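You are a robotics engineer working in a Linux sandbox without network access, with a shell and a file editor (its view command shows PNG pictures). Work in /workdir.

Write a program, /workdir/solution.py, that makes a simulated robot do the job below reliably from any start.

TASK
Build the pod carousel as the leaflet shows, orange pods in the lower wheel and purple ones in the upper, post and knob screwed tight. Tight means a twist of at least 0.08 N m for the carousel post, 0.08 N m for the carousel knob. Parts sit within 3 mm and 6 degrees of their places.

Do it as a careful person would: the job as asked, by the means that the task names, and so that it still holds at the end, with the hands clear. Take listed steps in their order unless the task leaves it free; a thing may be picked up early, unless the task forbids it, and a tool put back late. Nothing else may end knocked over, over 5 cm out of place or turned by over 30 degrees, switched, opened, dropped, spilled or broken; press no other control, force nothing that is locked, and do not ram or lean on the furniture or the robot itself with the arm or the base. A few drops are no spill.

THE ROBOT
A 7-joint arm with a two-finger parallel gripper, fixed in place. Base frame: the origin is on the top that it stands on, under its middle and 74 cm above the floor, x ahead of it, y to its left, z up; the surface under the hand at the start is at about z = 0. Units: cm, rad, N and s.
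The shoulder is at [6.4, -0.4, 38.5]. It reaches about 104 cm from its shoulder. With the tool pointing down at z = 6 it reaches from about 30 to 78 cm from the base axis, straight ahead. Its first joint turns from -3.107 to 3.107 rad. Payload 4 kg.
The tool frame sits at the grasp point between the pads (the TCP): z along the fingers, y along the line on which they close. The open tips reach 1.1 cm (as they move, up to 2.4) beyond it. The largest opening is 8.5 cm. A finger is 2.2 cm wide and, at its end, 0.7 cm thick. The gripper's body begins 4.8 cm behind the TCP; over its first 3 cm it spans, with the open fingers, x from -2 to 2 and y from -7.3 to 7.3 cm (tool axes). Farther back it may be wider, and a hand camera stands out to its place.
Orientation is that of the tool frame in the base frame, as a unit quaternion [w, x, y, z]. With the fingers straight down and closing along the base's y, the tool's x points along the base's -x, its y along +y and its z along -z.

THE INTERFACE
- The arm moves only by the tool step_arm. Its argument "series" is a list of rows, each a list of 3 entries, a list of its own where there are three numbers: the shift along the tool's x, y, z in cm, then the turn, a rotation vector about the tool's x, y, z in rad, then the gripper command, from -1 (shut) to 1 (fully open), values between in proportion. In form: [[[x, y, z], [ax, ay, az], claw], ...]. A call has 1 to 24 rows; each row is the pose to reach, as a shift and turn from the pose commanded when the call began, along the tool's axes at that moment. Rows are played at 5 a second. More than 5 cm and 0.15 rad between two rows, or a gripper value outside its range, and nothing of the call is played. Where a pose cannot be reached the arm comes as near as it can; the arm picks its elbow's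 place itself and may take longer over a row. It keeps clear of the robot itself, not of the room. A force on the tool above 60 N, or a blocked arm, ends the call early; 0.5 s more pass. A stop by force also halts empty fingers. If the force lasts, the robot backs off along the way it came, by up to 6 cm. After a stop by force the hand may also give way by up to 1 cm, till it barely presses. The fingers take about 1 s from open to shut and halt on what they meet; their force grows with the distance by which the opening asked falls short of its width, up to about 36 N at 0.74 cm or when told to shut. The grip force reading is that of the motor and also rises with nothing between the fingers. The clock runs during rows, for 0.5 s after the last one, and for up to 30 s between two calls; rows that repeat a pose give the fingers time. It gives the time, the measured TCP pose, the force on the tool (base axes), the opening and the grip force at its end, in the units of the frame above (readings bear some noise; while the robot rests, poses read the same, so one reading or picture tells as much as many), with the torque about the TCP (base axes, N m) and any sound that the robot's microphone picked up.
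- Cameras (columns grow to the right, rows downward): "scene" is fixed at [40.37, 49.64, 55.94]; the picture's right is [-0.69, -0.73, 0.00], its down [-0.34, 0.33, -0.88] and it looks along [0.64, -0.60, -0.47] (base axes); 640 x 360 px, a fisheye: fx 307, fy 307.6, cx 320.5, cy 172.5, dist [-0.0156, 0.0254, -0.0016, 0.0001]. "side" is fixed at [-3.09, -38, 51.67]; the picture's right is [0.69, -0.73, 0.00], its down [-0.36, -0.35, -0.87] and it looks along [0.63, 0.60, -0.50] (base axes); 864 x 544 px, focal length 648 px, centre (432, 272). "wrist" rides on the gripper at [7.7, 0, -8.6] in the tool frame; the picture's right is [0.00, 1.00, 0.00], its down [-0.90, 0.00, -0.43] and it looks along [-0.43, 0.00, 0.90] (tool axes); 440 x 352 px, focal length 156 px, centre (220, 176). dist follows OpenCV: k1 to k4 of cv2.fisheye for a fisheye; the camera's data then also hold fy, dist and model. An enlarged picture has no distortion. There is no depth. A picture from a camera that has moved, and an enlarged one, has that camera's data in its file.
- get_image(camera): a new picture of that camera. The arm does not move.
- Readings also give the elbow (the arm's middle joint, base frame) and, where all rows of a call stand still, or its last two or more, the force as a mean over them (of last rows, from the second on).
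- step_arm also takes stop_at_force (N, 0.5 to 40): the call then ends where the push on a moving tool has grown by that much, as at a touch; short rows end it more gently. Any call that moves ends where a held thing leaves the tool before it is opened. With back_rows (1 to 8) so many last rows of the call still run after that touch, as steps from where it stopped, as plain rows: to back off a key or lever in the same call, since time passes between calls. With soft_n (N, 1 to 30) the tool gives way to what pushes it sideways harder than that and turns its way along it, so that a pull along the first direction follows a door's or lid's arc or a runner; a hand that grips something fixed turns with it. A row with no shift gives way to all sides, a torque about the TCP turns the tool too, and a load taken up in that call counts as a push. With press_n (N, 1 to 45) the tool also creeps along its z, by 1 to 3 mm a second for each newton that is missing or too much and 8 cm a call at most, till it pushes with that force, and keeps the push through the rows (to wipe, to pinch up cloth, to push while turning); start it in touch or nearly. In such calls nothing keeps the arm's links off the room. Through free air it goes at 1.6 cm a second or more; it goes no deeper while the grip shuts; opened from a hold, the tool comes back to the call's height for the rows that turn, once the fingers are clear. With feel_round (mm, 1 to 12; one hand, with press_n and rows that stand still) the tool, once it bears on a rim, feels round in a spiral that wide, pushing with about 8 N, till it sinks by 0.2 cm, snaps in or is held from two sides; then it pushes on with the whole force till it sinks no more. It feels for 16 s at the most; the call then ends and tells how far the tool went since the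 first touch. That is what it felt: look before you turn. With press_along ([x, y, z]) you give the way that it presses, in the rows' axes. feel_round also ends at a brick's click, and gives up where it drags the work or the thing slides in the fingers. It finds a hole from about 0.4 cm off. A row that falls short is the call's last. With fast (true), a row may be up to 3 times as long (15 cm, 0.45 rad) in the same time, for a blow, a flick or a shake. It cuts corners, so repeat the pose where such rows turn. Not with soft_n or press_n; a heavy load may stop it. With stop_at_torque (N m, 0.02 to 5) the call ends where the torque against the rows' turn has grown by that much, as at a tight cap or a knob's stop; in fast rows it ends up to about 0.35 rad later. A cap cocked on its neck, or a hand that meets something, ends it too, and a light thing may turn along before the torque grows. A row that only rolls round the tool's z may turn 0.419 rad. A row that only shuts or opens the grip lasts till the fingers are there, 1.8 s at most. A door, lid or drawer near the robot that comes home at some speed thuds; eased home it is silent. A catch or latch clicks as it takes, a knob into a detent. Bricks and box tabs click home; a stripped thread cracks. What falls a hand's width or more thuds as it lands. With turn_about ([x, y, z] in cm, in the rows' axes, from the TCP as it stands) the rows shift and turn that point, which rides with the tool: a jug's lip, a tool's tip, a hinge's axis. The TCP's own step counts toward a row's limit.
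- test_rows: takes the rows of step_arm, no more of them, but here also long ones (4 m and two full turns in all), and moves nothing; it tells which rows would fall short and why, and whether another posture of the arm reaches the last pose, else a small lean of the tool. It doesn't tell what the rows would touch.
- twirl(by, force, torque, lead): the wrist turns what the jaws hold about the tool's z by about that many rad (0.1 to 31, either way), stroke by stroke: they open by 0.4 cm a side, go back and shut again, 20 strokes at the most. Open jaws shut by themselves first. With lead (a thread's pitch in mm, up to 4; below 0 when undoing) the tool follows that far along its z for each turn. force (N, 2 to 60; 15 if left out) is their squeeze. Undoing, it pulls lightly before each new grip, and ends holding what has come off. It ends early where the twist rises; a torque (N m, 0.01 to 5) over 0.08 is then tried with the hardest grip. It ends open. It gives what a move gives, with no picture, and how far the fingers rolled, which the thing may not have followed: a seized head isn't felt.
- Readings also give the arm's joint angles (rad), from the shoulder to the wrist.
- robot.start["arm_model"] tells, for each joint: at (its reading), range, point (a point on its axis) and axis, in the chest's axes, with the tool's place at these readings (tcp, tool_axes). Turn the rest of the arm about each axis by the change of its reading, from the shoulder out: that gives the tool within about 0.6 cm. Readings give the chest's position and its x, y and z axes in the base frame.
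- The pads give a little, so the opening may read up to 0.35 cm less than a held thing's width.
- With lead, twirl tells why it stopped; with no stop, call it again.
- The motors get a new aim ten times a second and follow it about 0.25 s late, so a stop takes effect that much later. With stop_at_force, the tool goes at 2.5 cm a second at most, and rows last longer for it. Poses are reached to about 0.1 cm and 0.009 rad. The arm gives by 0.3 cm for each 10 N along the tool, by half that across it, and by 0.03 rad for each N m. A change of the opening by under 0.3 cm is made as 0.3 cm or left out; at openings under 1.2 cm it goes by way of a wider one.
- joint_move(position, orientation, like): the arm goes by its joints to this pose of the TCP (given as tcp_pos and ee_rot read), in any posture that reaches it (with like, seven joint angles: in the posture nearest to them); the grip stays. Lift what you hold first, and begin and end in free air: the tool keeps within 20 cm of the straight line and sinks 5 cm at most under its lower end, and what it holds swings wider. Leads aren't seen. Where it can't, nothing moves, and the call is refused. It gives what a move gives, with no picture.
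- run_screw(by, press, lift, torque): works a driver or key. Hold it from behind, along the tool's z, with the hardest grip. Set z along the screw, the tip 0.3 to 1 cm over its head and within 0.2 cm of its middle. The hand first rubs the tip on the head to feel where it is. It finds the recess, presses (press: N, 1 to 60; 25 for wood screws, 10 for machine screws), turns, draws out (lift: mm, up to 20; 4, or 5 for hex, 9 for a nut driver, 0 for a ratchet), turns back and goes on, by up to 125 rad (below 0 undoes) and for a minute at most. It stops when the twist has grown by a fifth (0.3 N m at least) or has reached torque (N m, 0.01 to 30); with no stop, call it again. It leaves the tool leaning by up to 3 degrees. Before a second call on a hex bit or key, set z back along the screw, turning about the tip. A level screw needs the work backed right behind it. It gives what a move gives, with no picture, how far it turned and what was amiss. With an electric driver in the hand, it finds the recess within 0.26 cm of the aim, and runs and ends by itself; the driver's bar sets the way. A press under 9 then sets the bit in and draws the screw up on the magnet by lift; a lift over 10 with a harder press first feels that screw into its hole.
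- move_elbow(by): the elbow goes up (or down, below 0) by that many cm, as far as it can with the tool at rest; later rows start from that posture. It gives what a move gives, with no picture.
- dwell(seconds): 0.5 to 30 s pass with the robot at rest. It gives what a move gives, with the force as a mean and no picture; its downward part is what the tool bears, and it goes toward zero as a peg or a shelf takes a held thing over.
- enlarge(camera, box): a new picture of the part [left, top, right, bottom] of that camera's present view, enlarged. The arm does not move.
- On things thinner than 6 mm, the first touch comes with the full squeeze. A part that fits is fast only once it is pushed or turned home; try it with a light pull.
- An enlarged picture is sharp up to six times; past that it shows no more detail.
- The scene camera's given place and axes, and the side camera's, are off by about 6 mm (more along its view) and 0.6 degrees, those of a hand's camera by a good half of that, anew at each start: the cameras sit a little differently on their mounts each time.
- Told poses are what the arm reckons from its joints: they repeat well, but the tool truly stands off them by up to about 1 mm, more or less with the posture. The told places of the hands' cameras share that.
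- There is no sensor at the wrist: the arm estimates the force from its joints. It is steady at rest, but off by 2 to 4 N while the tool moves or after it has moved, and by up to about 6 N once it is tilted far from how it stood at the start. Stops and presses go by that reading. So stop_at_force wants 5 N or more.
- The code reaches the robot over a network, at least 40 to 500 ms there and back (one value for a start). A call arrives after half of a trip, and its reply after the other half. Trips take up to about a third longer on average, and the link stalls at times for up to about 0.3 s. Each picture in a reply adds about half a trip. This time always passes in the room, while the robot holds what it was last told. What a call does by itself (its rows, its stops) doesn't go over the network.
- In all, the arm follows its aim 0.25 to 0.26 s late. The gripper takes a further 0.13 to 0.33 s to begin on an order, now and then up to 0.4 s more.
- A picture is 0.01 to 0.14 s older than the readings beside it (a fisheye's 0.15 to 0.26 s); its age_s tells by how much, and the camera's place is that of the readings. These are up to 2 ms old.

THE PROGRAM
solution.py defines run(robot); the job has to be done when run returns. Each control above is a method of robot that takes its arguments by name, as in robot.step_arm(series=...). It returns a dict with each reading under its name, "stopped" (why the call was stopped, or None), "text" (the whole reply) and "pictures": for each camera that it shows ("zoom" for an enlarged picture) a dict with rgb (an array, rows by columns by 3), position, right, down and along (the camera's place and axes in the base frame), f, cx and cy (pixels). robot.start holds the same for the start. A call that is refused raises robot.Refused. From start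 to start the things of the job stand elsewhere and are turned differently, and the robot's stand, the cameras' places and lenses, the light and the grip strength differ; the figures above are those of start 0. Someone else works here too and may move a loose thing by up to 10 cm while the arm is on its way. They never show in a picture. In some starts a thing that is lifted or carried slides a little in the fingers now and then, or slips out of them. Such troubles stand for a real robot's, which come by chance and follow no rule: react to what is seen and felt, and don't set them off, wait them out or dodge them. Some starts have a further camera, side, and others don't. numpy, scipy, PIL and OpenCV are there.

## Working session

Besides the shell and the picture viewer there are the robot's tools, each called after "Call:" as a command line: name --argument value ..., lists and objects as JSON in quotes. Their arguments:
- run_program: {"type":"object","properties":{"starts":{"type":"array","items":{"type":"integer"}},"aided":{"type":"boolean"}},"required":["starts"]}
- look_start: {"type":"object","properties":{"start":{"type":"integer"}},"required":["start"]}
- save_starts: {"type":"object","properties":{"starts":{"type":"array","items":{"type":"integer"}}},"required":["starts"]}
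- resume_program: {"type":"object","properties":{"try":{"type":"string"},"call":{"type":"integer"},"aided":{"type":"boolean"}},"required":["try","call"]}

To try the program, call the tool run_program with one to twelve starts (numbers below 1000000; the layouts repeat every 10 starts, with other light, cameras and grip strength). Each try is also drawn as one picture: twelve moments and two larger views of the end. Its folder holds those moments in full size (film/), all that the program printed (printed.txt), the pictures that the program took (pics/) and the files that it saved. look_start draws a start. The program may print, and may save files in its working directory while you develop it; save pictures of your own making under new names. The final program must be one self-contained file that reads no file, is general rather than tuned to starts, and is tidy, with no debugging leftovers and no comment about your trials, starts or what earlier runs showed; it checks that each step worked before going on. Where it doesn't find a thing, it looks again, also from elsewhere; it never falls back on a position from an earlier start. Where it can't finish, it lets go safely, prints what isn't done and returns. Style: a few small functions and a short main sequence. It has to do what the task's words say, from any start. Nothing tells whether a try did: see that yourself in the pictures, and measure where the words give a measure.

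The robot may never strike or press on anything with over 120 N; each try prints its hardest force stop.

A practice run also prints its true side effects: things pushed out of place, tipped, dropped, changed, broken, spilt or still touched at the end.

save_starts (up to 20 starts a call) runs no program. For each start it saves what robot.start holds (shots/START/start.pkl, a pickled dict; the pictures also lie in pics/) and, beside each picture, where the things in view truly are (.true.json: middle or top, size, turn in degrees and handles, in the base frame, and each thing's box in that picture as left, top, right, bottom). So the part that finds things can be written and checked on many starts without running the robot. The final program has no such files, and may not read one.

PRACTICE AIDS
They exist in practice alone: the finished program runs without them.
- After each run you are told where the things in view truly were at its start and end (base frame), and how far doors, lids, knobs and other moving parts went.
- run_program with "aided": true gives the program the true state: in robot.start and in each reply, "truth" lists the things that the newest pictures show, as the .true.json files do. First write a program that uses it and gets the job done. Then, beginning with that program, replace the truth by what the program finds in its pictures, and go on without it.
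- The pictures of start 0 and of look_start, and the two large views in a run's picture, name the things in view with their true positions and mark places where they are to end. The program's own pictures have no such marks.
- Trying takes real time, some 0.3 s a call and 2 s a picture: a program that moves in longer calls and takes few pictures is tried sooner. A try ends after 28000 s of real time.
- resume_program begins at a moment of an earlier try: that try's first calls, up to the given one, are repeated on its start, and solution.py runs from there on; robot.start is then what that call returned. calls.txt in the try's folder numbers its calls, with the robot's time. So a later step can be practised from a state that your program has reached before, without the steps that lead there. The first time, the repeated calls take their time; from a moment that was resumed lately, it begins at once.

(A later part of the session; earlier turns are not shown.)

```bash
cd /workdir && sed -n 1,340p src/f_job.py
```

```text
# ---------------------------------------------------------------- getting one's bearings

TILES = [[0, 24, 220, 200], [220, 24, 440, 200]]
NOOKS = np.array([(10, 9, 0), (8, 18, 0), (0, 18, 0), (10, -10, 0)])
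CALIBRATION_POSES = [(135, 0, (7.7, 0, 33)), (120, 0, (0, 0, 14)), (70, 0, (7, 9, 15)), (30, 25, (0, 0, 19)),
                     (0, 0, (10, 0, 17)), (-50, 0, (1, 0, 13)), (-90, 0, (7, -9, 15)), (-120, 25, (3, 0, 15))]


def sweep(arm, xy, yaws, frames):
    """Pictures taken while the hand turns round high over a place."""
    out = np.subtract(xy[:2], SHOULDER[:2])
    xy = SHOULDER[:2] + out * np.clip(norm(out), 32, 58) / norm(out)
    views = []
    for yaw in sorted(yaws, reverse=bool(arm.q[6] > 0)):
        for q in chain(arm.q, joints(shift([*xy, 38]) @ pointing(heading(out) + yaw * DEG, 0)))[1:]:
            arm.swing(q)
        views += [arm.picture(frame) for frame in frames]
    return views


def wood_colour(views, point, share):
    """The table's colour round a point, taken at this percentile of the pixels there."""
    ground = GROUND[norm(GROUND - point * [1, 1, 0], axis=1) < 30]
    samples = []
    for view in views:
        pixels = view.project(ground)
        column, row = pixels[view.inside(pixels)].astype(int).T
        samples.append(view.image[row, column, 1:][~view.hand_mask()[row, column]])
    return np.percentile(np.vstack(samples), share, axis=0)


def find_foot(arm):
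    here = place_of(arm.pose)
    arm.line(lifted(arm.aim, 36))
    for angle, frames in product((0, 30, -30, 60, -60), ([None], TILES)):
        place = carry(turn(Z, angle * DEG), [here * 42 / norm(here[:2]) if angle else here])[0]
        views = sweep(arm, place, (-135, -45, 45, 135), frames)
        wood = wood_colour(views, place, 70)
        feet = [foot for view in views for foot in detect(view, wood, view.hand_mask(), [], [FOOT])]
        for foot in sorted(feet, key=lambda foot: -foot.match)[:2]:
            sweep(arm, foot.middle, [np.copysign(144, arm.q[6])], [])
            view = arm.zoom([foot], 3)
            if settle(view, foot, 1.0) and fit(view, [foot], [0.3, 0.3, 0.8, 0, 0, 0]) > 0.4:
                return foot
    raise GiveUp('the foot was not found')


def calibrate(arm, foot):
    """Finds the camera's true place on the hand and the table's level, from how the foot looks from several sides."""
    relief, sights = arm.room.relief(), []
    for yaw, lean, aim in CALIBRATION_POSES:
        yaws = heading(foot.middle) + np.add(yaw, (0, 15, -15, 30, -30)) * DEG
        tools = shift(foot.middle) @ pointing(yaws, lean * DEG) @ shift(np.negative(aim))
        safe = [tool for tool in tools[strain(tools, 0) < 2] if not relief.danger(carry(tool, arm.body()))]
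        if safe:
            arm.travel(safe[0])
            view, seen = arm.zoom([foot]), Thing(FOOT, foot.pose)
            if fit(view, [seen], [0.5, 0.5, 0.5, 0, 0, 0]) and fit(view, [seen], [0.1, 0.1, 0.2, 0, 0, 0]) > 0.45:
                sights.append((view.told, carry(inv(view.camera), [seen.point(1)])[0]))
    if len(sights) < 5:
        raise Retry('too few views of the foot')

    def misfit(x):
        misses = []
        for told, seen in sights:
            miss, way = carry(inv(told @ shift(x[:3]) @ turn(x[3:6])), [x[6:]])[0] - seen, seen / norm(seen)
            misses.append((miss - 0.75 * way * (miss @ way)) / (0.001 * norm(seen)))
        return np.concatenate([*misses, x[:3] / 0.5, x[3:6] / 0.007, [(x[8] - 1) / 0.15]])

    x = least_squares(misfit, [0] * 6 + [*foot.point(1)], loss='soft_l1').x
    arm.mount, arm.datum, foot.pose = shift(x[:3]) @ turn(x[3:6]), up(1 - x[8]), shift([*x[6:8], 0])
    arm.pose, arm.aim = arm.datum @ arm.pose, arm.datum @ arm.aim


def survey(arm):
    """Finds the foot, calibrates the camera on it and maps the table."""
    foot = find_foot(arm)
    views = sweep(arm, foot.middle, range(-144, 145, 72), TILES)
    wood = wood_colour(views, foot.middle, 58)
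    arm.room = Room([foot], wood).mapped(views)
    calibrate(arm, foot)
    for view in views:
        view.camera = arm.datum @ view.told @ arm.mount
    arm.room = Room([foot], wood, arm.room.find_leaflet(views)).mapped(views)
    arm.surveyed = True


def look_closely(arm, view, shape):
    """Enlarges whatever in the view may be a pod that has fallen on or under something, and takes it in if it is one."""
    room, known = arm.room, arm.room.stack + arm.room.loose
    for stray in strays(view, room.wood, shape, known)[:3]:
        zoom = arm.zoom([resting(shape, 0, 0, view.on_level(long_axis(stray)[0], 2))], 4)
        for blob in strays(zoom, room.wood, shape, known)[:2]:
            if pod := explain_askew(zoom, blob, shape, known):
                room.add(pod)


def look_round(arm, place, shape):
    """Looks for a part of this shape round a place."""
    with suppress(Retry):
        if arm.look_at(place, arm.room.eyes, (32, 38)):
            view = arm.picture([95, 0, 345, 200])
            if shape in PODS and shape in arm.room.upset:
                look_closely(arm, view, shape)
            arm.room.see(view)
            arm.room.see(arm.picture())


def places_to_search(room, shape):
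    """Places all over the table, those near where such a part was last come first, and then the nooks under the robot."""
    places = GROUND[(room.clearings() > 4) & (norm(GROUND - room.stack[0].middle, axis=1) < 55)]
    while len(places) > 20:
        hints = [thing.middle for thing in room.missed + room.doubted if thing.shape is shape] or [room.stack[0].middle]
        place = places[KDTree(hints).query(places)[0].argmin()]
        yield place
        room.upset.add(shape)
        places = places[norm(places - place, axis=1) > 17]
    yield from NOOKS


def search(arm, shape):
    """The handiest loose part of this shape; if none is known, looks round the table for one."""
    room, places = arm.room, places_to_search(arm.room, shape)
    while not (parts := [thing for thing in room.loose if thing.shape is shape]):
        if (place := next(places, None)) is None:
            room.doubted.clear()
            raise (Retry if len(room.eyes) < 100 else GiveUp)(f'no {shape.name} was found')
        look_round(arm, place, shape)
    relief = room.relief()
    return max(parts, key=lambda part: part.match + (0.02 if shape in PODS else -0.002) * norm(part.middle)
               - 9 * np.isinf(awkwardness(relief, part)))


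def confirm(arm, part):
    """Looks at the part and its neighbours from where the hand is; returns it as it lies now, if it is there."""
    room = arm.room
    room.see(arm.picture())
    for near in room.like(part)[:1]:
        view, seen = arm.zoom([near], 1.5), replace(near)
        others = [thing for thing in room.loose + room.stack if thing is not near and norm(thing.middle - part.middle) < 20]
        settle(view, seen, 0.3, others)
        if settle(view, seen, 0.08, others) > part.shape.least and visible_edges(view, [seen], others)[2] > 0.4:
            near.pose, near.match, near.blur = seen.pose, seen.match, seen.blur
            return near


def examine(arm, part, eyes):
    """Looks at a doubtful part from two more sides; returns it, or forgets it if it does not show."""
    for _ in range(2):
        if arm.look_at(part.middle, eyes) and (seen := confirm(arm, part)):
            return seen
    for thing in arm.room.like(part):
        arm.room.loose.remove(thing)
        arm.room.doubted.append(thing)


def pods_in(wheel, stack):
    return [thing for thing in stack if thing.shape in PODS and abs(thing.pose[2, 3] - wheel.pose[2, 3]) < 1]


def cups_of(wheel):
    return wheel.pose @ shift(CUPS + 0.35 * Z)


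def fit_carousel(view, stack, others):
    """Fits the place of the carousel and the turn of each wheel; returns how well they match."""
    fit(view, stack, [0.3, 0.3, 0, 0, 0, 0.06], others)
    for wheel in (thing for thing in stack if thing.shape is WHEEL):
        tier = [wheel] + pods_in(wheel, stack)
        rest = others + [thing for thing in stack if thing not in tier]
        if visible_edges(view, tier, rest)[2] > 0.3:
            fit(view, tier, [0, 0, 0, 0, 0, 0.06], rest)
    return fit(view, stack, [0.05, 0.05, 0, 0, 0, 0], others)


def apart(things, others):
    return max(norm(thing.middle - other.middle) for thing, other in zip(things, others))


def carousel_in_place(arm):
    """Whether the carousel, seen from where the hand is, stands as it is believed to."""
    stack, view = arm.room.stack, arm.zoom(arm.room.stack)
    seen = [Thing(thing.shape, thing.pose) for thing in stack]
    before, after = match(view, stack, arm.load), fit_carousel(view, seen, arm.load)
    return after > 0.33 and (apart(seen, stack) < 0.25 or after < before + 0.05)


def trace_carousel(view, stack, others):
    """The stack, moved to the place and turn nearby at which it matches the view best."""
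    steps, found = box(range(-13, 14), range(-13, 14), [0]), []
    for angle in range(-40, 50, 10) if any(thing.shape is WHEEL for thing in stack) else [0]:
        turned = shift(stack[0].middle) @ turn(Z, angle * DEG) @ shift(-stack[0].middle)
        points, normals, _ = visible_edges(view, [Thing(thing.shape, turned @ thing.pose) for thing in stack], others)
        if len(points) > 20:
            fine, rough = (view.edge(view.project(points + steps[:, None]), normals, blur).mean(1) for blur in (2.0, 8.0))
            for step in steps[np.argsort(0.5 * rough - fine)[:3]]:
                seen = [Thing(thing.shape, shift(step) @ turned @ thing.pose) for thing in stack]
                found.append((fit(view, seen, [0.4, 0.4, 0, 0, 0, 0.06], others), seen))
    return max(found, key=lambda option: option[0])[1] if found else stack


def locate_carousel(arm, eyes):
    """Goes to look down on the carousel and corrects its place; returns the view."""
    stack = seen = arm.room.stack
    for attempt in range(4):
        if arm.look_at(seen[0].point(12 if len(stack) > 1 else 2), eyes, (30, 36) if attempt else (21, 26, 32)):
            seen = trace_carousel(arm.picture(), stack, arm.load) if attempt else stack
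            seen, view = [Thing(thing.shape, thing.pose) for thing in seen], arm.zoom(seen)
            if fit_carousel(view, seen, arm.load) > 0.37:
                stack[:] = seen
                return view
    raise Retry('the carousel was not seen')


def shows(view, part, stack):
    """Whether the view shows a part in its place on the carousel; a pod's place in its cup is corrected."""
    others = [thing for thing in stack if norm(thing.middle - part.middle) > 0.5 or thing.shape is not part.shape]
    seen = Thing(part.shape, part.pose)
    score = fit(view, [seen], [0.08, 0.08, 0, 0, 0, 0], others)
    if score > 0.5 and part.shape in PODS and norm(seen.middle - part.middle) < 0.35:
        part.pose = seen.pose
    return score > 0.41


def inspect(arm):
    """Looks whether the last parts are on the carousel, from up to three sides, and strikes out those that are not."""
    room, eyes = arm.room, []
    wheels = [k for k, thing in enumerate(room.stack) if thing.shape is WHEEL]
    doubtful = {len(room.stack) - 1, *range(wheels[-1] + 1 if wheels else 99, len(room.stack))} - {0}
    for _ in range(3):
        view = locate_carousel(arm, eyes)
        doubtful = {k for k in doubtful if not shows(view, room.stack[k], room.stack)}
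        if not doubtful:
            return
    for k in sorted(doubtful, reverse=True):
        room.note_fall(room.stack.pop(k))
    raise Retry('a part is missing from the carousel')


def look_after(arm, part):
    """Looks where a part has fallen: on the table, and on the carousel if that was under it."""
    room = arm.room
    look_round(arm, part.middle * [1, 1, 0], part.shape)
    if norm((part.middle - room.stack[0].middle)[:2]) < 9 + part.shape.radius:
        locate_carousel(arm, [])
        if part.shape is still_to_do(room.stack)[0]:
            seats = carousel_seats(room.stack, part.shape)
            landed = Thing(part.shape, seats.poses[norm(place_of(seats.poses - part.pose), axis=1).argmin()], 0.5)
            if norm((landed.middle - part.middle)[:2]) < 1.5 and shows(arm.zoom([landed], 3), landed, room.stack):
                (room.loose if seats.screwed else room.stack).append(landed)
        inspect(arm)


# ---------------------------------------------------------------- planning holds and places

SPINS = np.arange(0, 360, 15) * DEG
HOVER, LIFT, CLEAR = 7.0, 2.5, 1.5
POST_TOP = 14.95


def tips_level(tools, width):
    return carry(tools, box((-1.1, 1.1), (-width / 2 - 1.15, width / 2 + 1.15), [tip(width)]))[..., 2].min(1)


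def grasps(part, fine=False):
    """The tool poses that close across the part, with the finger tips just clear of what lies under them."""
    axis, (height, width) = part.pose[:3, 2], part.grip
    if part.lying:
        yaws, rolls = heading(axis) + np.array([0, np.pi]), np.arange(-24, 25, 12) * DEG
        heights = (3.5, 6, 9) if part.shape is POST else [height]
    else:
        step = 90 if part.shape is WHEEL else 5 if fine else 15
        yaws, rolls, heights = heading(part.pose[:3, 0]) + np.arange(45, 405, step) * DEG, [0], [height]
    yaw, roll, lean, height = box(yaws, rolls, np.arange(-60, 71, 5 if fine else 10) * DEG, heights).T
    tools = shift(place_of(part.pose @ up(height))) @ turn(Z, yaw) @ turn(X, roll) @ pointing(0, lean) @ up(1.1 - tip(width))
    rise = np.maximum(0, (1.05 if part.shape is WHEEL else 0.2) - tips_level(tools, width))
    return (up(rise) @ tools)[rise < 1.1 * (np.cos(lean) + abs(np.sin(lean))) - 0.3]


def hold_of(tool, part):
    """The part's pose in the hand. A round part counts as turned about its axis until it is square to the fingers."""
    hold = inv(tool) @ part.pose
    return hold if part.shape is WHEEL else hold @ turn(Z, -np.arctan2(hold[1, 0], hold[1, 1]))


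def rate(relief, tools, opening, rise):
    """The cost of working at these tool poses and of rising from them."""
    cost = strain(tools, rise) + 1.5 * (1 + tools[:, 2, 2]) + 0.5 * np.maximum(-tools[:, 2, 0], 0) + 25 * abs(tools[:, 2, 1])
    some = np.isfinite(cost)
    cost[some] += relief.crowding(carry(tools[some], hand_points(round(opening, 1))))
    return cost


def awkwardness(relief, part, slant=np.pi):
    """The least cost of taking a part with the hand at most so far off its axis."""
    tools = grasps(part)
    tools = tools[tools[:, :3, 2] @ part.pose[:3, 2] <= -np.cos(slant)]
    return rate(relief, tools, part.grip[1] + 0.9, HOVER).min()


@dataclass
class Seats:
    """Poses at which a part may be put down, their costs, and the length of the straight way down to them."""
    poses: np.ndarray
    costs: np.ndarray
    run_in: float
    screwed: bool = False

    def best(self, relief, shape, hold, effort=None):
        """The least cost, and its seat, for a part that has this pose in the hand."""
        if self.screwed and (hold[2, 2] > -np.cos(2 * DEG) or norm(hold[:2, 3]) > 0.25):
            return np.inf, None
        tools = self.poses @ inv(hold)
        cost = self.costs + rate(relief, tools, shape.grip[1] + 0.8, max(self.run_in + CLEAR, 5))
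        if effort:
            cost += effort(up(self.run_in + CLEAR) @ tools)
        return cost.min(), self.poses[cost.argmin()]


def carousel_seats(stack, shape):
    """Where the next part goes."""
    wheels = [thing for thing in stack if thing.shape is WHEEL]
    if shape in PODS:
        pods = pods_in(wheels[-1], stack)
        cups = [cup for cup in cups_of(wheels[-1]) if all(norm(place_of(cup - pod.pose)) > 3 for pod in pods)]
        poses = np.concatenate([cup @ turn(Z, SPINS) for cup in cups])
        return Seats(poses, np.zeros(len(poses)), 1.3)
    spins = heading(wheels[0].pose[:3, 0]) + SPINS[::6] if shape is WHEEL and wheels else SPINS
    level = sum({FOOT: 1.85, POST: 1.4}.get(thing.shape, thing.shape.height) for thing in stack if thing.shape not in PODS)
    level, top = {POST: (level, FOOT.height), KNOB: (POST_TOP - 1, POST_TOP)}.get(shape, (level, POST_TOP))
    return Seats(shift(place_of(stack[0].pose)) @ up(level) @ turn(Z, spins), 0 * spins, top - level, shape in THREADS)


def table_seats(room, part, tilt):
    """Bare places where the part can be put down, with the cost of taking it up again in a better hold."""
    shape, foot = part.shape, room.stack[0]
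    relief = room.relief(part, [Thing(CAROUSEL, foot.pose)])
    spare = room.clearings() - (7 if tilt and shape is POST else shape.radius)
```

```bash
cd /workdir && sed -n 341,700p src/f_job.py
```

```text
    cost = (0.015 * norm(GROUND - part.middle, axis=1) + 0.3 * np.maximum(7 - spare, 0) + 99 * (spare < 1.5)
            + 0.15 * np.maximum(abs(norm(GROUND - SHOULDER * X, axis=1) - 53) - 7, 0)
            + 0.3 * np.maximum(20 - norm(GROUND - foot.middle, axis=1), 0)
            + 0.3 * np.maximum(25 - distances(relief.at(GROUND, 3) < 20), 0) + 0.25 * np.maximum(15 - distances(~room.floor), 0))
    poses, costs = [], []
    for _ in range(7):
        k = cost.argmin()
        for yaw in heading(GROUND[k]) + np.array([90, 130, -90, -130] if tilt else [0]) * DEG:
            seat = resting(shape, tilt, yaw, GROUND[k])
            spins = SPINS[::12 if tilt else 2]
            poses += list(seat.pose @ turn(Z, spins))
            costs += len(spins) * [cost[k] + awkwardness(relief, seat, (2 if shape in THREADS and not tilt else 63) * DEG)]
        cost[norm(GROUND - GROUND[k], axis=1) < 9] = 99
    return Seats(np.array(poses), np.array(costs), 1.0)


def ways_on(room, part):
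    """Where a part can go once it is held, each with the cost of the detour: to its place, or to be taken afresh."""
    if part.shape is still_to_do(room.stack)[0]:
        yield 0, carousel_seats(room.stack, part.shape)
    yield 8, table_seats(room, part, 0)
    for tilt in part.shape.rests:
        if tilt % 180:
            yield 18, table_seats(room, part, tilt)


@dataclass
class Plan:
    """Where the tool comes down, where it grips, and how far it is open."""
    entry: np.ndarray
    tool: np.ndarray
    opening: float


def plan_grasp(arm, part, limit):
    """How to take the part, if possible so that it can go straight to its place."""
    room, shape, tools = arm.room, part.shape, grasps(part, limit > 10)
    relief, cleared = room.relief(), room.relief(part)
    openings = part.grip[1] + np.array([1.6, 0.9])
    costs = np.array([rate(relief, tools, opening, HOVER) for opening in openings]) + [[0], [0.7]]
    costs = np.where(costs < limit, costs + arm.effort(up(HOVER) @ tools) + 0.1 * norm(place_of(tools) - part.middle, axis=1),
                     np.inf)
    total = np.full(costs.shape, np.inf)
    for detour, seats in ways_on(room, part):
        known = {}
        for k in np.flatnonzero(costs.min(0) + detour < total.min()):
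            hold = hold_of(tools[k], part)
            key = tuple(hold[:3, 2:].round(1).ravel() + 0)
            if key not in known:
                known[key] = seats.best(cleared, shape, hold)[0]
            total[:, k] = np.minimum(total[:, k], costs[:, k] + detour + known[key])
        if total.min() < costs.min() + detour + 8:
            break
    width, k = np.unravel_index(total.argmin(), total.shape)
    return Plan(tools[k], tools[k], openings[width]) if np.isfinite(total.min()) else None


def plan_pull(arm, part):
    """How to draw out a part that cannot be taken from above: the hand reaches in along the table and comes back with it."""
    relief, room, options = arm.room.relief(part), arm.room.clearings(), []
    yaw, lean, level, depth, length = box(SPINS, np.array([35, 50, 65]) * DEG, (0.2, 1.6), (0, 1), (9, 14)).T
    tools = shift(part.middle) @ turn(Z, yaw) @ shift(-np.outer(depth, X)) @ pointing(0, lean) @ up(1.1 - tip(part.grip[1]))
    tools = up(np.maximum(0, level - tips_level(tools, part.grip[1]))) @ tools
    backs = -length[:, None] * turn(Z, yaw)[:, :3, 0]
    opening = min(np.ptp(np.vstack(part.pieces), axis=0)[:2].max() + 1, 8)
    cost = rate(arm.room.relief(), shift(backs) @ tools, opening, HOVER) + strain(tools, 0) + level + 2 * depth
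    cost += arm.effort(shift(backs + HOVER * Z) @ tools) + 2 * np.maximum(6 - room[KDTree(GROUND).query(part.middle + backs)[1]], 0)
    some = np.isfinite(cost) & (level < part.middle[2])
    for share in (0, 0.25, 0.5, 0.75):
        points = carry((shift(share * backs) @ tools)[some], hand_points(round(opening, 1)))
        cost[some] += relief.crowding(points + 99 * Z * relief.sheltered(points)[..., None]) / 2
    k = np.where(some, cost, np.inf).argmin()
    return Plan(shift(backs[k]) @ tools[k], tools[k], opening) if some[k] and np.isfinite(cost[k]) else None


def in_the_way(room):
    """A part to move before its time, if any: one that the carousel will hem in, or one that hems in the next part."""
    foot, (due, *later) = room.stack[0], still_to_do(room.stack)
    now, then = room.relief(), room.relief(also=[Thing(CAROUSEL, foot.pose)])
    for part in room.loose:
        if part.shape in later and part.shape is not BEARING and norm(part.middle - foot.middle) < 25:
            if awkwardness(now, part) + 10 < min(awkwardness(then, part), 25):
                return part
    parts = [part for part in room.loose if part.shape is due]
    if not any(np.isfinite(awkwardness(now, part)) for part in parts):
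        for part, other in product(parts, room.loose):
            if other is not part and np.isfinite(awkwardness(now, other) + awkwardness(room.relief(other), part)):
                return other


# ---------------------------------------------------------------- handling

THREADS = {POST: (1.25, 17), KNOB: (1.0, 25)}   # the pitch in mm, and the least turn that brings the part home
TIGHT = 0.15
NUDGES = np.array([(0, 0), (0, 0), (1, 0), (-1, 0), (0, 1), (0, -1), (2, 0), (-2, 0)]) @ [0.17 * X, 0.17 * Y]


def approach(arm, shape, part):
    """Brings the hand over the part, or any of this shape; returns it, just seen, and the plan to take it."""
    seen, eyes = None, []
    for _ in range(8):
        part = part or search(arm, shape)
        hemmed_in = np.isinf(awkwardness(arm.room.relief(), part))
        plan = hemmed_in and plan_pull(arm, part) or plan_grasp(arm, part, 6 * 2 ** len(eyes))
        if plan and seen and close(arm.aim, up(HOVER) @ plan.entry):
            return part, plan
        if plan:
            arm.travel(up(HOVER) @ plan.entry)
            arm.grip(plan.opening)
        seen = plan and confirm(arm, part)
        part = seen or examine(arm, part, eyes)
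    raise Retry(f'found no hold on the {shape.name}')


def clasp(arm, part):
    """Shuts the fingers on the part, on a pod only as far as it takes; tells whether they hold it as they should."""
    for opening in (4.5, 4.1) if part.shape in PODS else [0]:
        arm.grip(opening)
        if arm.squeeze > 10:
            return -0.45 < arm.opening - part.grip[1] < 0.3
    return False


def pull_out(arm, part, plan):
    """Draws the part along the table to where the hand came down, and lets go of it."""
    arm.failed.append(arm.aim)
    if arm.line(plan.entry, 10):
        arm.line(plan.tool, 10)
        clasp(arm, part)
        arm.line(plan.entry, 20)
    arm.grip(plan.opening)
    arm.line(up(HOVER) @ arm.aim)
    arm.room.loose.remove(part)
    arm.room.note_fall(Thing(part.shape, plan.entry @ inv(plan.tool) @ part.pose))


def take(arm, part, plan):
    """Lifts the part off the table."""
    tool = plan.tool
    force = 7 if arm.room.relief().to_leaflet(carry(tool, arm.body())).min() > 0 else 15
    arm.line(up(HOVER - 3) @ tool, force)
    if not ((arm.line(tool, force) or close(arm.pose, tool, 0.45)) and clasp(arm, part)):
        arm.grip(plan.opening)
        arm.line(up(HOVER) @ tool)
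        arm.failed.append(up(HOVER) @ tool)
        raise Retry(f'the fingers missed the {part.shape.name}')
    arm.room.loose.remove(part)
    arm.held = Thing(part.shape, hold_of(arm.pose, part))
    arm.held.pose = shift(-arm.held.middle * Y) @ arm.held.pose
    arm.line(up(LIFT) @ tool)


def bring(arm, seats):
    """Carries the held part over the best of the seats; returns that, and whether the part was there already."""
    cost, seat = seats.best(arm.room.relief(), arm.held.shape, arm.held.pose, arm.effort)
    if not np.isfinite(cost):
        raise Retry(f'no way to put the {arm.held.shape.name} down')
    goal = up(seats.run_in + CLEAR) @ seat @ inv(arm.held.pose)
    there = close(arm.aim, goal)
    arm.carry_to(goal)
    return seat, there


def lower(arm, seat, gap, force):
    """Lowers the held part until it is gap over its seat or touches; returns the height that is left."""
    tool = seat @ inv(arm.held.pose)
    if arm.load[0].pose[2, 3] < seat[2, 3] + 1 or arm.line(up(0.7) @ tool, force, 0.3):
        arm.line(up(gap) @ tool, 6, 0.15)
    return arm.load[0].pose[2, 3] - seat[2, 3]


def release(arm, rise):
    shape, arm.held = arm.held.shape, None
    arm.grip(shape.grip[1] + 0.8)
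    arm.line(up(rise) @ arm.aim)


def set_aside(arm, seats):
    """Puts the held part down on the table."""
    for attempt in range(4):
        seat, there = bring(arm, seats)
        if attempt and there:
            break
        arm.check_hold()
    part = Thing(arm.held.shape, seat, 0.5)
    lower(arm, seat, -1.0, 7)
    release(arm, HOVER)
    arm.room.upset.add(part.shape)
    arm.room.loose.append(part)


def insert(arm, seats, seat, nudge):
    """Lowers the held part into its seat, aiming off by a nudge; if it does not go in, lifts it out again."""
    shape, above = arm.held.shape, arm.aim
    aimed = shift(turn(Z, heading(np.cross(Z, above[:3, 1])))[:3, :3] @ nudge) @ seat
    arm.line(up(seats.run_in + 0.4) @ aimed @ inv(arm.held.pose))
    gap, force, enough = (0.1, 7, 0.5) if shape in PODS else (0.1, 7, 0.8) if seats.screwed else (-0.3, 12, 0.35)
    left = lower(arm, aimed, gap, force)
    if enough < left < seats.run_in - 1.15:
        left = lower(arm, shift(place_of(arm.load[0].pose - aimed) * [1, 1, 0]) @ aimed, gap, force)
    seated = (0.25 if seats.screwed else -1) < left <= enough
    if not seated:
        arm.line(up(seats.run_in + CLEAR - left) @ arm.aim)
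    return seated


def screw(arm):
    """Turns the held part down its thread until it is tight."""
    shape, arm.held = arm.held.shape, None
    (pitch, least), rolled = THREADS[shape], 0
    for _ in range(7):
        reply = arm.robot.twirl(by=31, force=20, torque=TIGHT, lead=pitch)
        arm.finish(reply, arm.aim)
        rolled += reply['fingers rolled']
        tight = 'rose to the torque' in reply['text']
        if tight and (rolled > least or reply['fingers rolled'] < 0.5):
            break
    arm.aim = arm.pose
    arm.grip(shape.grip[1] + 1.6)
    arm.line(up(HOVER) @ arm.aim)
    if not (tight and rolled > least):
        raise GiveUp(f'the {shape.name} could not be screwed tight')


def mount(arm):
    """Puts the held part in its place on the carousel."""
    shape, stack, nudges, checked, steady = arm.held.shape, arm.room.stack, iter(NUDGES), False, False
    for _ in range(len(NUDGES) + 4):
        seats = carousel_seats(stack, shape)
        seat, there = bring(arm, seats)
        if checked and there and insert(arm, seats, seat, next(nudges, NUDGES[0])):
            break
        arm.check_hold()
        if steady or carousel_in_place(arm):
            checked, steady = True, False
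        else:
            before = stack.copy()
            locate_carousel(arm, [])
            checked, steady = False, apart(stack, before) < 0.2
    else:
        put_down(arm)
        raise Retry(f'the {shape.name} did not go into place')
    if seats.screwed:
        screw(arm)
    else:
        release(arm, max(seats.run_in + CLEAR, 5))
    stack.append(Thing(shape, seat))


def best_way(arm, ways):
    """The cheapest of the ways on for the held part."""
    relief, options = arm.room.relief(), []
    for detour, seats in ways:
        options.append((detour + seats.best(relief, arm.held.shape, arm.held.pose)[0], detour, seats))
        if options[-1][0] < detour + 8:
            break
    return min(options, key=lambda option: option[:2])[1:]


def put_down(arm):
    set_aside(arm, best_way(arm, [way for way in ways_on(arm.room, arm.load[0]) if way[0]])[1])


def advance(arm, shape):
    """Fetches a part and mounts it or, where the hold or the time does not suit that, puts it down to be taken afresh."""
    if arm.held:
        arm.check_hold()
    elif arm.room.fallen:
        return look_after(arm, arm.room.fallen.pop())
    else:
        early = in_the_way(arm.room)
        part, plan = approach(arm, early.shape if early else shape, early)
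        arm.grip(plan.opening)
        if not close(plan.entry, plan.tool):
            return pull_out(arm, part, plan)
        take(arm, part, plan)
    detour, seats = best_way(arm, ways_on(arm.room, arm.load[0]))
    if detour:
        set_aside(arm, seats)
    else:
        mount(arm)
        inspect(arm)


# ---------------------------------------------------------------- the job

ORDER = [FOOT, POST, BEARING, WHEEL] + 4 * [ORANGE] + [SLEEVE, WHEEL] + 4 * [PURPLE] + [KNOB]


def still_to_do(stack):
    shapes = ORDER.copy()
    for thing in stack:
        shapes.remove(thing.shape)
    return shapes


def build(arm):
    tries = Counter()
    while shapes := still_to_do(arm.room.stack):
        tries[len(shapes)] += 1
        if tries[len(shapes)] > 16:
            raise GiveUp(f'the {shapes[0].name} could not be mounted')
        try:
            advance(arm, shapes[0]) if arm.surveyed else survey(arm)
        except Retry as trouble:
            print('Trying again:', trouble)


def stand_clear(arm):
    """Puts down whatever is still held and lifts the hand away."""
    with suppress(Retry):
        if arm.held:
            put_down(arm)
    with suppress(Retry):
        if arm.held:
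            arm.line(up(-np.vstack(arm.load[0].pieces)[:, 2].min()) @ arm.aim, force=7)
            release(arm, HOVER)
    arm.line(lifted(arm.aim, 30))


def run(robot):
    arm = Arm(robot, Room([], None))
    try:
        build(arm)
    except GiveUp as trouble:
        print(f'Not finished: {trouble}. Not mounted:', ', '.join(shape.name for shape in still_to_do(arm.room.stack)))
    stand_clear(arm)
```

```bash
cd /workdir && cat tmp/t58.py; echo ------; cat tmp/t44.py; echo ------; cat lib.py; echo ------; cat src/z_dev.py; echo -----; cat build.py; cat sub.py; cat st.py
```

```text
exec(open('/workdir/lib.py').read())
for run,p,step in (('020_start103',119,6),('020_start103',128,6),('020_start106',84,7),('020_start105',111,7)):
    arm=at_view(run,p,step); r=load(run)[p]; v=view_of(r); room=arm.room; room.table=room.table>0; room.floor=room.floor>0; arm.failed=[]
    room.loose=[t for t in room.loose if t.shape is not ORANGE]
    if step==7: room.stack.pop()
    pod=explain_askew(v,strays(v,r['wood'],ORANGE,room.stack)[0],ORANGE,room.stack); room.add(pod)
    a=awkwardness(room.relief(),pod); P=plan_pull(arm,pod); G=plan_grasp(arm,pod,24)
    print(run,pod.middle,pod.pose[:3,2],pod.askew,'foot',room.stack[0].middle,'awk',a,'pull',P and (desc(P.tool),P.tool[:3,3],P.entry[:3,3],P.opening),'grasp',G and (desc(G.tool),G.tool[:3,3],G.opening))
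------
exec(open('lib.py').read())
rng=np.random.default_rng(int(sys.argv[1]))
arm=restore('runs/012_start34/state_6_*'); r=arm.room; print([ (t.shape.name[:3],t.middle[:2].round().tolist()) for t in r.loose+r.stack[:1]])
r.loose=[t for t in r.loose if t.shape is not ORANGE]
def test(p):
    r.loose.append(p); a=awkwardness(r.relief(),p); t0=time.time(); P=plan_pull(arm,p) if np.isinf(a) else None
    print(p.shape.name[:3],p.middle.round(1),p.pose[:3,2].round(1),'awk %.1f'%a,P and desc(P.tool)+' from %s o%.1f'%(P.entry[:2,3].round(),P.opening),'%.1fs'%(time.time()-t0)); r.loose.remove(p)
for xy in((7.6,20.1),(9,17),(3,19),(12,14),(13,-9),(10,-12),(14.5,0)): test(resting(ORANGE,0,0,xy))
for k in range(14):
    a=rng.uniform(-1,1.5); p=resting(ORANGE,82,a+rng.uniform(-1,1)*3.14,14.4*np.array([np.cos(a),np.sin(a)])); test(p)
for k in range(10):
    a=rng.uniform(-3.1,3.1); sh,t,d=[(ORANGE,82,8.3),(BEARING,0,8),(KNOB,78,7.8),(SLEEVE,90,7.8),(ORANGE,180,8.6)][k%5]; p=resting(sh,t,rng.uniform(-1,1)*3.14,r.stack[0].middle[:2]+d*np.array([np.cos(a),np.sin(a)])); test(p)
------
exec(open('/workdir/v.py').read().split("\nif __name__")[0])
exec(open('/workdir/tmp/t25.py').read().split("\nif __name__")[0].split("\n",1)[1])
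import re
def wire(im,v,B,k,col):
    for a in B:
        for b in B:
            if (abs(a-b)>1e-6).sum()==1:
                P=np.linspace(a,b,30); z=carry(inv(v.camera),P)[:,2]; u=((v.project(P[z>3])+.5)*k).astype(np.int32)
                if len(u)>1: cv2.polylines(im,[u],False,col,1,cv2.LINE_AA)
def tagged(runs,tag):
    for run in runs:
        for d in sorted(glob.glob(f'/workdir/runs/{run}*')):
            if not os.path.exists(d+'/views.pkl'): continue
            R=load(d.split('/')[-1])
            for l in open(d+'/trace.txt'):
                m=re.search(r'= (%s) .*?pic(\d+)'%tag,l)
                if m and int(m[2]) in R: r=R[int(m[2])]; r['run']=d.split('/')[-1]; r['tag']=m[1]; yield r
def true_of(r,th):
    c=[t for t in r['truth'] if NAMES.get(t['name']) is th.shape]
    return min(c,key=lambda t:norm(th.middle-t['centre'])) if c else None
def at_view(run,pic,step=None):
    r=load(run)[pic]; arm=restore(f'/workdir/runs/{run}*/state_{step or r["step"]}_*')
    arm.room.loose=[Thing(BY[n],p,.5) for n,p in r['loose']]; arm.room.stack=[Thing(BY[n],p,.5) for n,p in r['stack']]
    arm.aim=arm.pose=r['tool']; arm.q=joints(arm.aim); arm.opening=r['opening']
    arm.held=Thing(BY[r['load'][0][0]],inv(r['tool'])@r['load'][0][1]) if r['load'] else None
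    return arm
------

# ---- development harness (never part of the final program)
import pickle, zlib, base64, time, traceback, io, json
np.set_printoptions(precision=2, suppress=True, linewidth=200)
NAMES={'carousel foot':FOOT,'carousel post':POST,'brass bearing':BEARING,'pod wheel':WHEEL,'spacer sleeve':SLEEVE,'carousel knob':KNOB,'hazelnut coffee pod':ORANGE,'espresso coffee pod':PURPLE}
class D: known=[]; n=CALL0; t=0; pic=0; truth=[]; f=None; views=[]; depth=0; arm=None; step=0; inject=0; held=None; count=-1
def log(*a):
    if D.f is None: D.f=open('trace.txt','w')
    print('%d %.0f'%(D.n,D.t),' '*D.depth,*a,file=D.f); D.f.flush()
def moved(T):
    for t in T:
        c=[k for k in D.known if k['name']==t['name']]
        k=min(c,key=lambda k:norm(np.subtract(k['centre'],t['centre']))) if c else None
        d=norm(np.subtract(k['centre'],t['centre'])) if k else 99
        if t['name'] not in NAMES and 'leaflet' not in t['name']: continue
        if d>0.45 and t['centre'][2]<2.3 or d>.25 and 'foot' in t['name']:
            log('TRUTH',t['name'],t['centre'],'tilt',t.get('tilt'),'nearest known',k and k['centre']); D.known.insert(0,t)
            if k and len(c)==1 and 'pod' not in t['name']: D.known.remove(k)
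class Proxy:
    def __init__(s,r): s._r=r; s.start=r.start; s.Refused=r.Refused
    def __getattr__(s,name):
        def call(**k):
            a=D.arm
            if D.inject and a and name in('joint_move','step_arm'):
                if a.held is not D.held: D.held=a.held; D.count=D.rng.integers(2,5) if a.held and D.rng.random()<D.inject else -1
                D.count-=1
                if D.count==0 and a.held and norm((a.load[0].middle-a.room.stack[0].middle)[:2])>13 and a.load[0].middle[2]<14:
                    log('INJECT drop',show(a.load[0]))
                    for c in((a.opening+1.2)/4.25-1,a.claw): s._r.step_arm(series=[[[0,0,0],[0,0,0],float(c)]]*2); D.n+=1
            try: r=getattr(s._r,name)(**k)
            except s._r.Refused as e:
                D.n+=1; log('REFUSED',name,np.array(k.get('position',0)),np.array(k.get('like',0)),D.arm.q,str(e)[:20]); raise
            D.n+=1; D.t=r.get('time',D.t)
            if r.get('truth'): D.truth=r['truth']; moved(D.truth)
            if name in('get_image','enlarge'): D.pic+=1
            else:
                extra=' '.join(f'{a}={b}' for a,b in k.items() if a not in('series','position','orientation','like'))
                first=r['text'].split('\n')[0]
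                note=(r['stopped'] or '')+(' | '+r['text'].split('time:')[0].replace('\n',' ')[:260] if not first.startswith('time') else '')
                if name=='twirl': note+=' rolled %s '%r.get('fingers rolled')+' '.join(l for l in r['text'].split('\n') if l.startswith(('torque','strokes','sound')))
                elif 'sound' in r['text'] or 'left the' in r['text']: note+=' ## '+' '.join(l for l in r['text'].split('\n') if 'sound' in l or 'left the' in l)
                log('.',name[:5],extra,'p',np.array(r['tcp_pos']),'F',np.array(r['contact_force']).round(1),'o',r['opening'],'g',r['finger_force'],note)
            if TEST and name=='twirl' and k['by']>0 and 'rose to the torque' in r['text']:
                log('TEST before',[(t['name'][9:],t['yaw']) for t in D.truth if 'carousel' in t['name']]); call(by=-0.7,force=40,torque=0.08,lead=-k['lead'])
                log('TEST after',[(t['name'][9:],t['yaw']) for t in D.truth if 'carousel' in t['name']])
            return r
        return call
def desc(T): return 'yaw%d lean%d'%(np.degrees(heading(np.cross(Z,T[:3,1]))),np.degrees(np.arctan2(T[2,0],-T[2,2])).round())
def err(thing):
    c=[t for t in D.truth if NAMES.get(t['name']) is thing.shape]
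    if not c: return ''
    t=min(c,key=lambda t:norm(thing.middle-t['centre']))
    return 'err%s tilt %.0f/%s'%(thing.middle-t['centre'],np.degrees(np.arccos(thing.pose[2,2].clip(-1,1))),t.get('tilt'))+(' yaw %.0f/%s'%(np.degrees(heading(thing.pose[:3,0]))%90,round(t['yaw']%90)) if thing.shape is WHEEL else '')
def show(v):
    if isinstance(v,Thing): return '<%s %s m%.2f>'%(v.shape.name,v.middle,v.match)
    if isinstance(v,Shape): return v.name
    if isinstance(v,Plan): return show(v.tool)+' o%.1f'%v.opening+('' if close(v.entry,v.tool) else ' from %s'%v.entry[:3,3])
    if isinstance(v,np.ndarray) and v.shape==(4,4): return '%s %s'%(v[:3,3],desc(v))
    if isinstance(v,(tuple,list)): return '('+', '.join(map(show,v[:8]))+')'
    if isinstance(v,(float,np.floating)): return '%.2f'%v
    if isinstance(v,(np.ndarray,int,bool,str,np.bool_)) or v is None: return str(v)[:60]
    return ''
def traced(name,after=None):
    if name not in globals(): return
    f=globals()[name]
    def g(*a,**k):
        log(name,*filter(None,map(show,a))); D.depth+=1
        try: r=f(*a,**k)
        except Exception as e: D.depth-=1; log('!!',name,type(e).__name__,e); raise
        D.depth-=1
        if r is not None or after: log('=',name,show(r),after(r,*a) if after else '')
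        return r
    globals()[name]=g
_pic=Arm.picture
def picture(self,*a,**k):
    v=_pic(self,*a,**k); v.number=D.pic
    D.views.append(dict(n=D.n,pic=D.pic,tool=v.tool,opening=v.opening,told=v.told,camera=v.camera,truth=D.truth,fits=[],step=D.step,
        load=[(t.shape.name,t.pose) for t in self.load],stack=[(t.shape.name,t.pose) for t in self.room.stack],loose=[(t.shape.name,t.pose) for t in self.room.loose],wood=self.room.wood)); v.record=D.views[-1]
    return v
Arm.picture=picture
_fit=fit
def fit(view,things,*a,**k):
    before=[(t.shape.name,t.pose) for t in things]
    m=_fit(view,things,*a,**k)
    if hasattr(view,'record'): view.record['fits'].append((m,[(t.shape.name,t.pose) for t in things],before))
    D.match=m
    return m
for _n in 'bring find_foot examine take set_aside screw mount release search plan_grasp plan_pull pull_out approach lower inspect insert in_the_way stand_clear look_after look_round trace_carousel explain_askew'.split(): traced(_n)
traced('calibrate',lambda r,arm,foot:'mount %s %s datum %.2f foot %s'%(arm.mount[:3,3],np.degrees(rotvec(arm.mount)),arm.datum[2,3],err(foot)))
traced('survey',lambda r,arm:'; '.join(map(show,arm.room.loose))+' leaflet %s'%[p[:2,3] for p in arm.room.leaflets])
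traced('confirm',lambda r,*a:'pic%d m%.2f '%(D.pic,D.match)+(err(r) if r else ''))
check_hold=Arm.check_hold; traced('check_hold',lambda r,arm,*a:'pic%d hold %s axis %s '%(D.pic,arm.held.middle,arm.held.pose[:3,2])+err(arm.load[0])); Arm.check_hold=check_hold
_mh=Arm.measure_hold
def measure_hold(s,*a): r=_mh(s,*a); log('measure %.2f'%r); return r
Arm.measure_hold=measure_hold
for _n in('carousel_in_place','locate_carousel'): traced(_n,lambda r,arm,*a:'pic%d m%.2f %s '%(D.pic,D.match,arm.room.stack[0].pose[:2,3])+' '.join(err(t) for t in arm.room.stack if t.shape in(FOOT,WHEEL)))
_shows=shows
def shows(view,part,*a):
    r=_shows(view,part,*a); log('shows',part.shape.name,'%.2f'%D.match,err(part)); return r
class Pick(pickle.Pickler):
    def persistent_id(s,o): return o.name if isinstance(o,Shape) else None
    def reducer_override(s,o):
        return NotImplemented
def dump(arm):
    pack=lambda v:('T',v.shape.name,v.pose,{k:w for k,w in v.__dict__.items() if k not in('shape','pose')}) if isinstance(v,Thing) else ('S',v.name) if isinstance(v,Shape) else ('L',type(v).__name__,[pack(w) for w in v]) if isinstance(v,(list,set)) else ('V',v.astype(np.float32) if isinstance(v,np.ndarray) and v.size>999 and v.dtype==float else v)
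    return zlib.compress(pickle.dumps([{k:pack(v) for k,v in o.__dict__.items() if k not in('robot','room')} for o in(arm,arm.room)]))
def undump(b,arm):
    BY={s.name:s for s in SHAPES}
    un=lambda v:Thing(BY[v[1]],v[2],**v[3]) if v[0]=='T' else BY[v[1]] if v[0]=='S' else {'list':list,'set':set}[v[1]](map(un,v[2])) if v[0]=='L' else v[1]
    for o,d in zip((arm,arm.room),pickle.loads(zlib.decompress(b))): o.__dict__.update({k:un(v) for k,v in d.items()})
class Halt(BaseException): pass
_advance,_build=advance,build
def build(arm):
    D.arm=arm
    if STATE: undump(base64.b64decode(STATE),arm)
    _build(arm)
def advance(arm,shape,*a):
    if D.step!=len(arm.room.stack) and not arm.held:
        D.step=len(arm.room.stack); open('state_%d_call%d.bin'%(D.step,D.n),'wb').write(dump(arm))
    if D.step>UNTIL: raise Halt
    log('======== advance',D.step,shape.name,'cpu %.0f'%time.process_time())
    return _advance(arm,shape,*a)
_print=print
def print(*a,**k):
    if not k: log('PRINT',*a)
    _print(*a,**k)
_run=run
def run(robot):
    D.known=list(robot.start.get('truth',[])); P=Proxy(robot)
    crc=0 if STATE else zlib.crc32(robot.start['pictures']['wrist']['rgb'].tobytes()); D.rng=np.random.default_rng(crc)
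    D.inject=INJECT if crc%100<SHARE else 0; log('inject',D.inject)
    try: _run(P)
    except Halt: pass
    except Exception: print(traceback.format_exc()[-1500:])
    print('calls',D.n,'pics',D.pic,'time',D.t,'cpu %.0f'%time.process_time())
    pickle.dump(D.views,open('views.pkl','wb'))
-----
"""build.py [final] | [dev] [resume RUN STEP] [until N] [extra FILE]"""
import sys,glob,base64,zlib
a=sys.argv[1:]
src=''.join(open(f).read() for f in sorted(glob.glob('/workdir/src/[a-y]_*.py')))
if 'final' not in a:
    state='None'; until=int(a[a.index('until')+1]) if 'until' in a else 99
    if 'resume' in a:
        i=a.index('resume'); f=glob.glob(f'/workdir/runs/{a[i+1]}*/state_{a[i+2]}_call*.bin')[0]; print(f)
        state=repr(base64.b64encode(open(f,'rb').read()).decode()); state+='\nCALL0='+f.split('_call')[1][:-4]
    i=a.index('inject') if 'inject' in a else 0; src+='\nINJECT,SHARE=%s,%s\nTEST=%s'%(*(a[i+1:i+3] if i else (0,0)),'test' in a)
    src+=f'\n\nCALL0=0\nSTATE={state}\nUNTIL={until}\n'+open('/workdir/src/z_dev.py').read()
    if 'extra' in a: src+=open(a[a.index('extra')+1]).read()
open('/workdir/solution.py','w').write(src)
compile(src,'solution.py','exec')
def sub(f,a,b,n=1):
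    f='/workdir/src/'+[x for x in __import__('os').listdir('/workdir/src') if x.startswith(f)][0]
    s=open(f).read(); assert s.count(a)>=1,(f,a); open(f,'w').write(s.replace(a,b,n))
import sys,re,glob
for run in sys.argv[2:]:
  for d in sorted(glob.glob(f'/workdir/runs/{run}*')):
    print('##',d.split('/')[-1])
    for l in open(d+'/trace.txt'):
        if re.search(sys.argv[1],l):
            l=re.sub(r'<[^>]*>|None| +(?= )',' ',l.rstrip()); l=re.sub(r' +',' ',l).replace('[ ','[').replace(' ]',']')
            print(l[:190])
```

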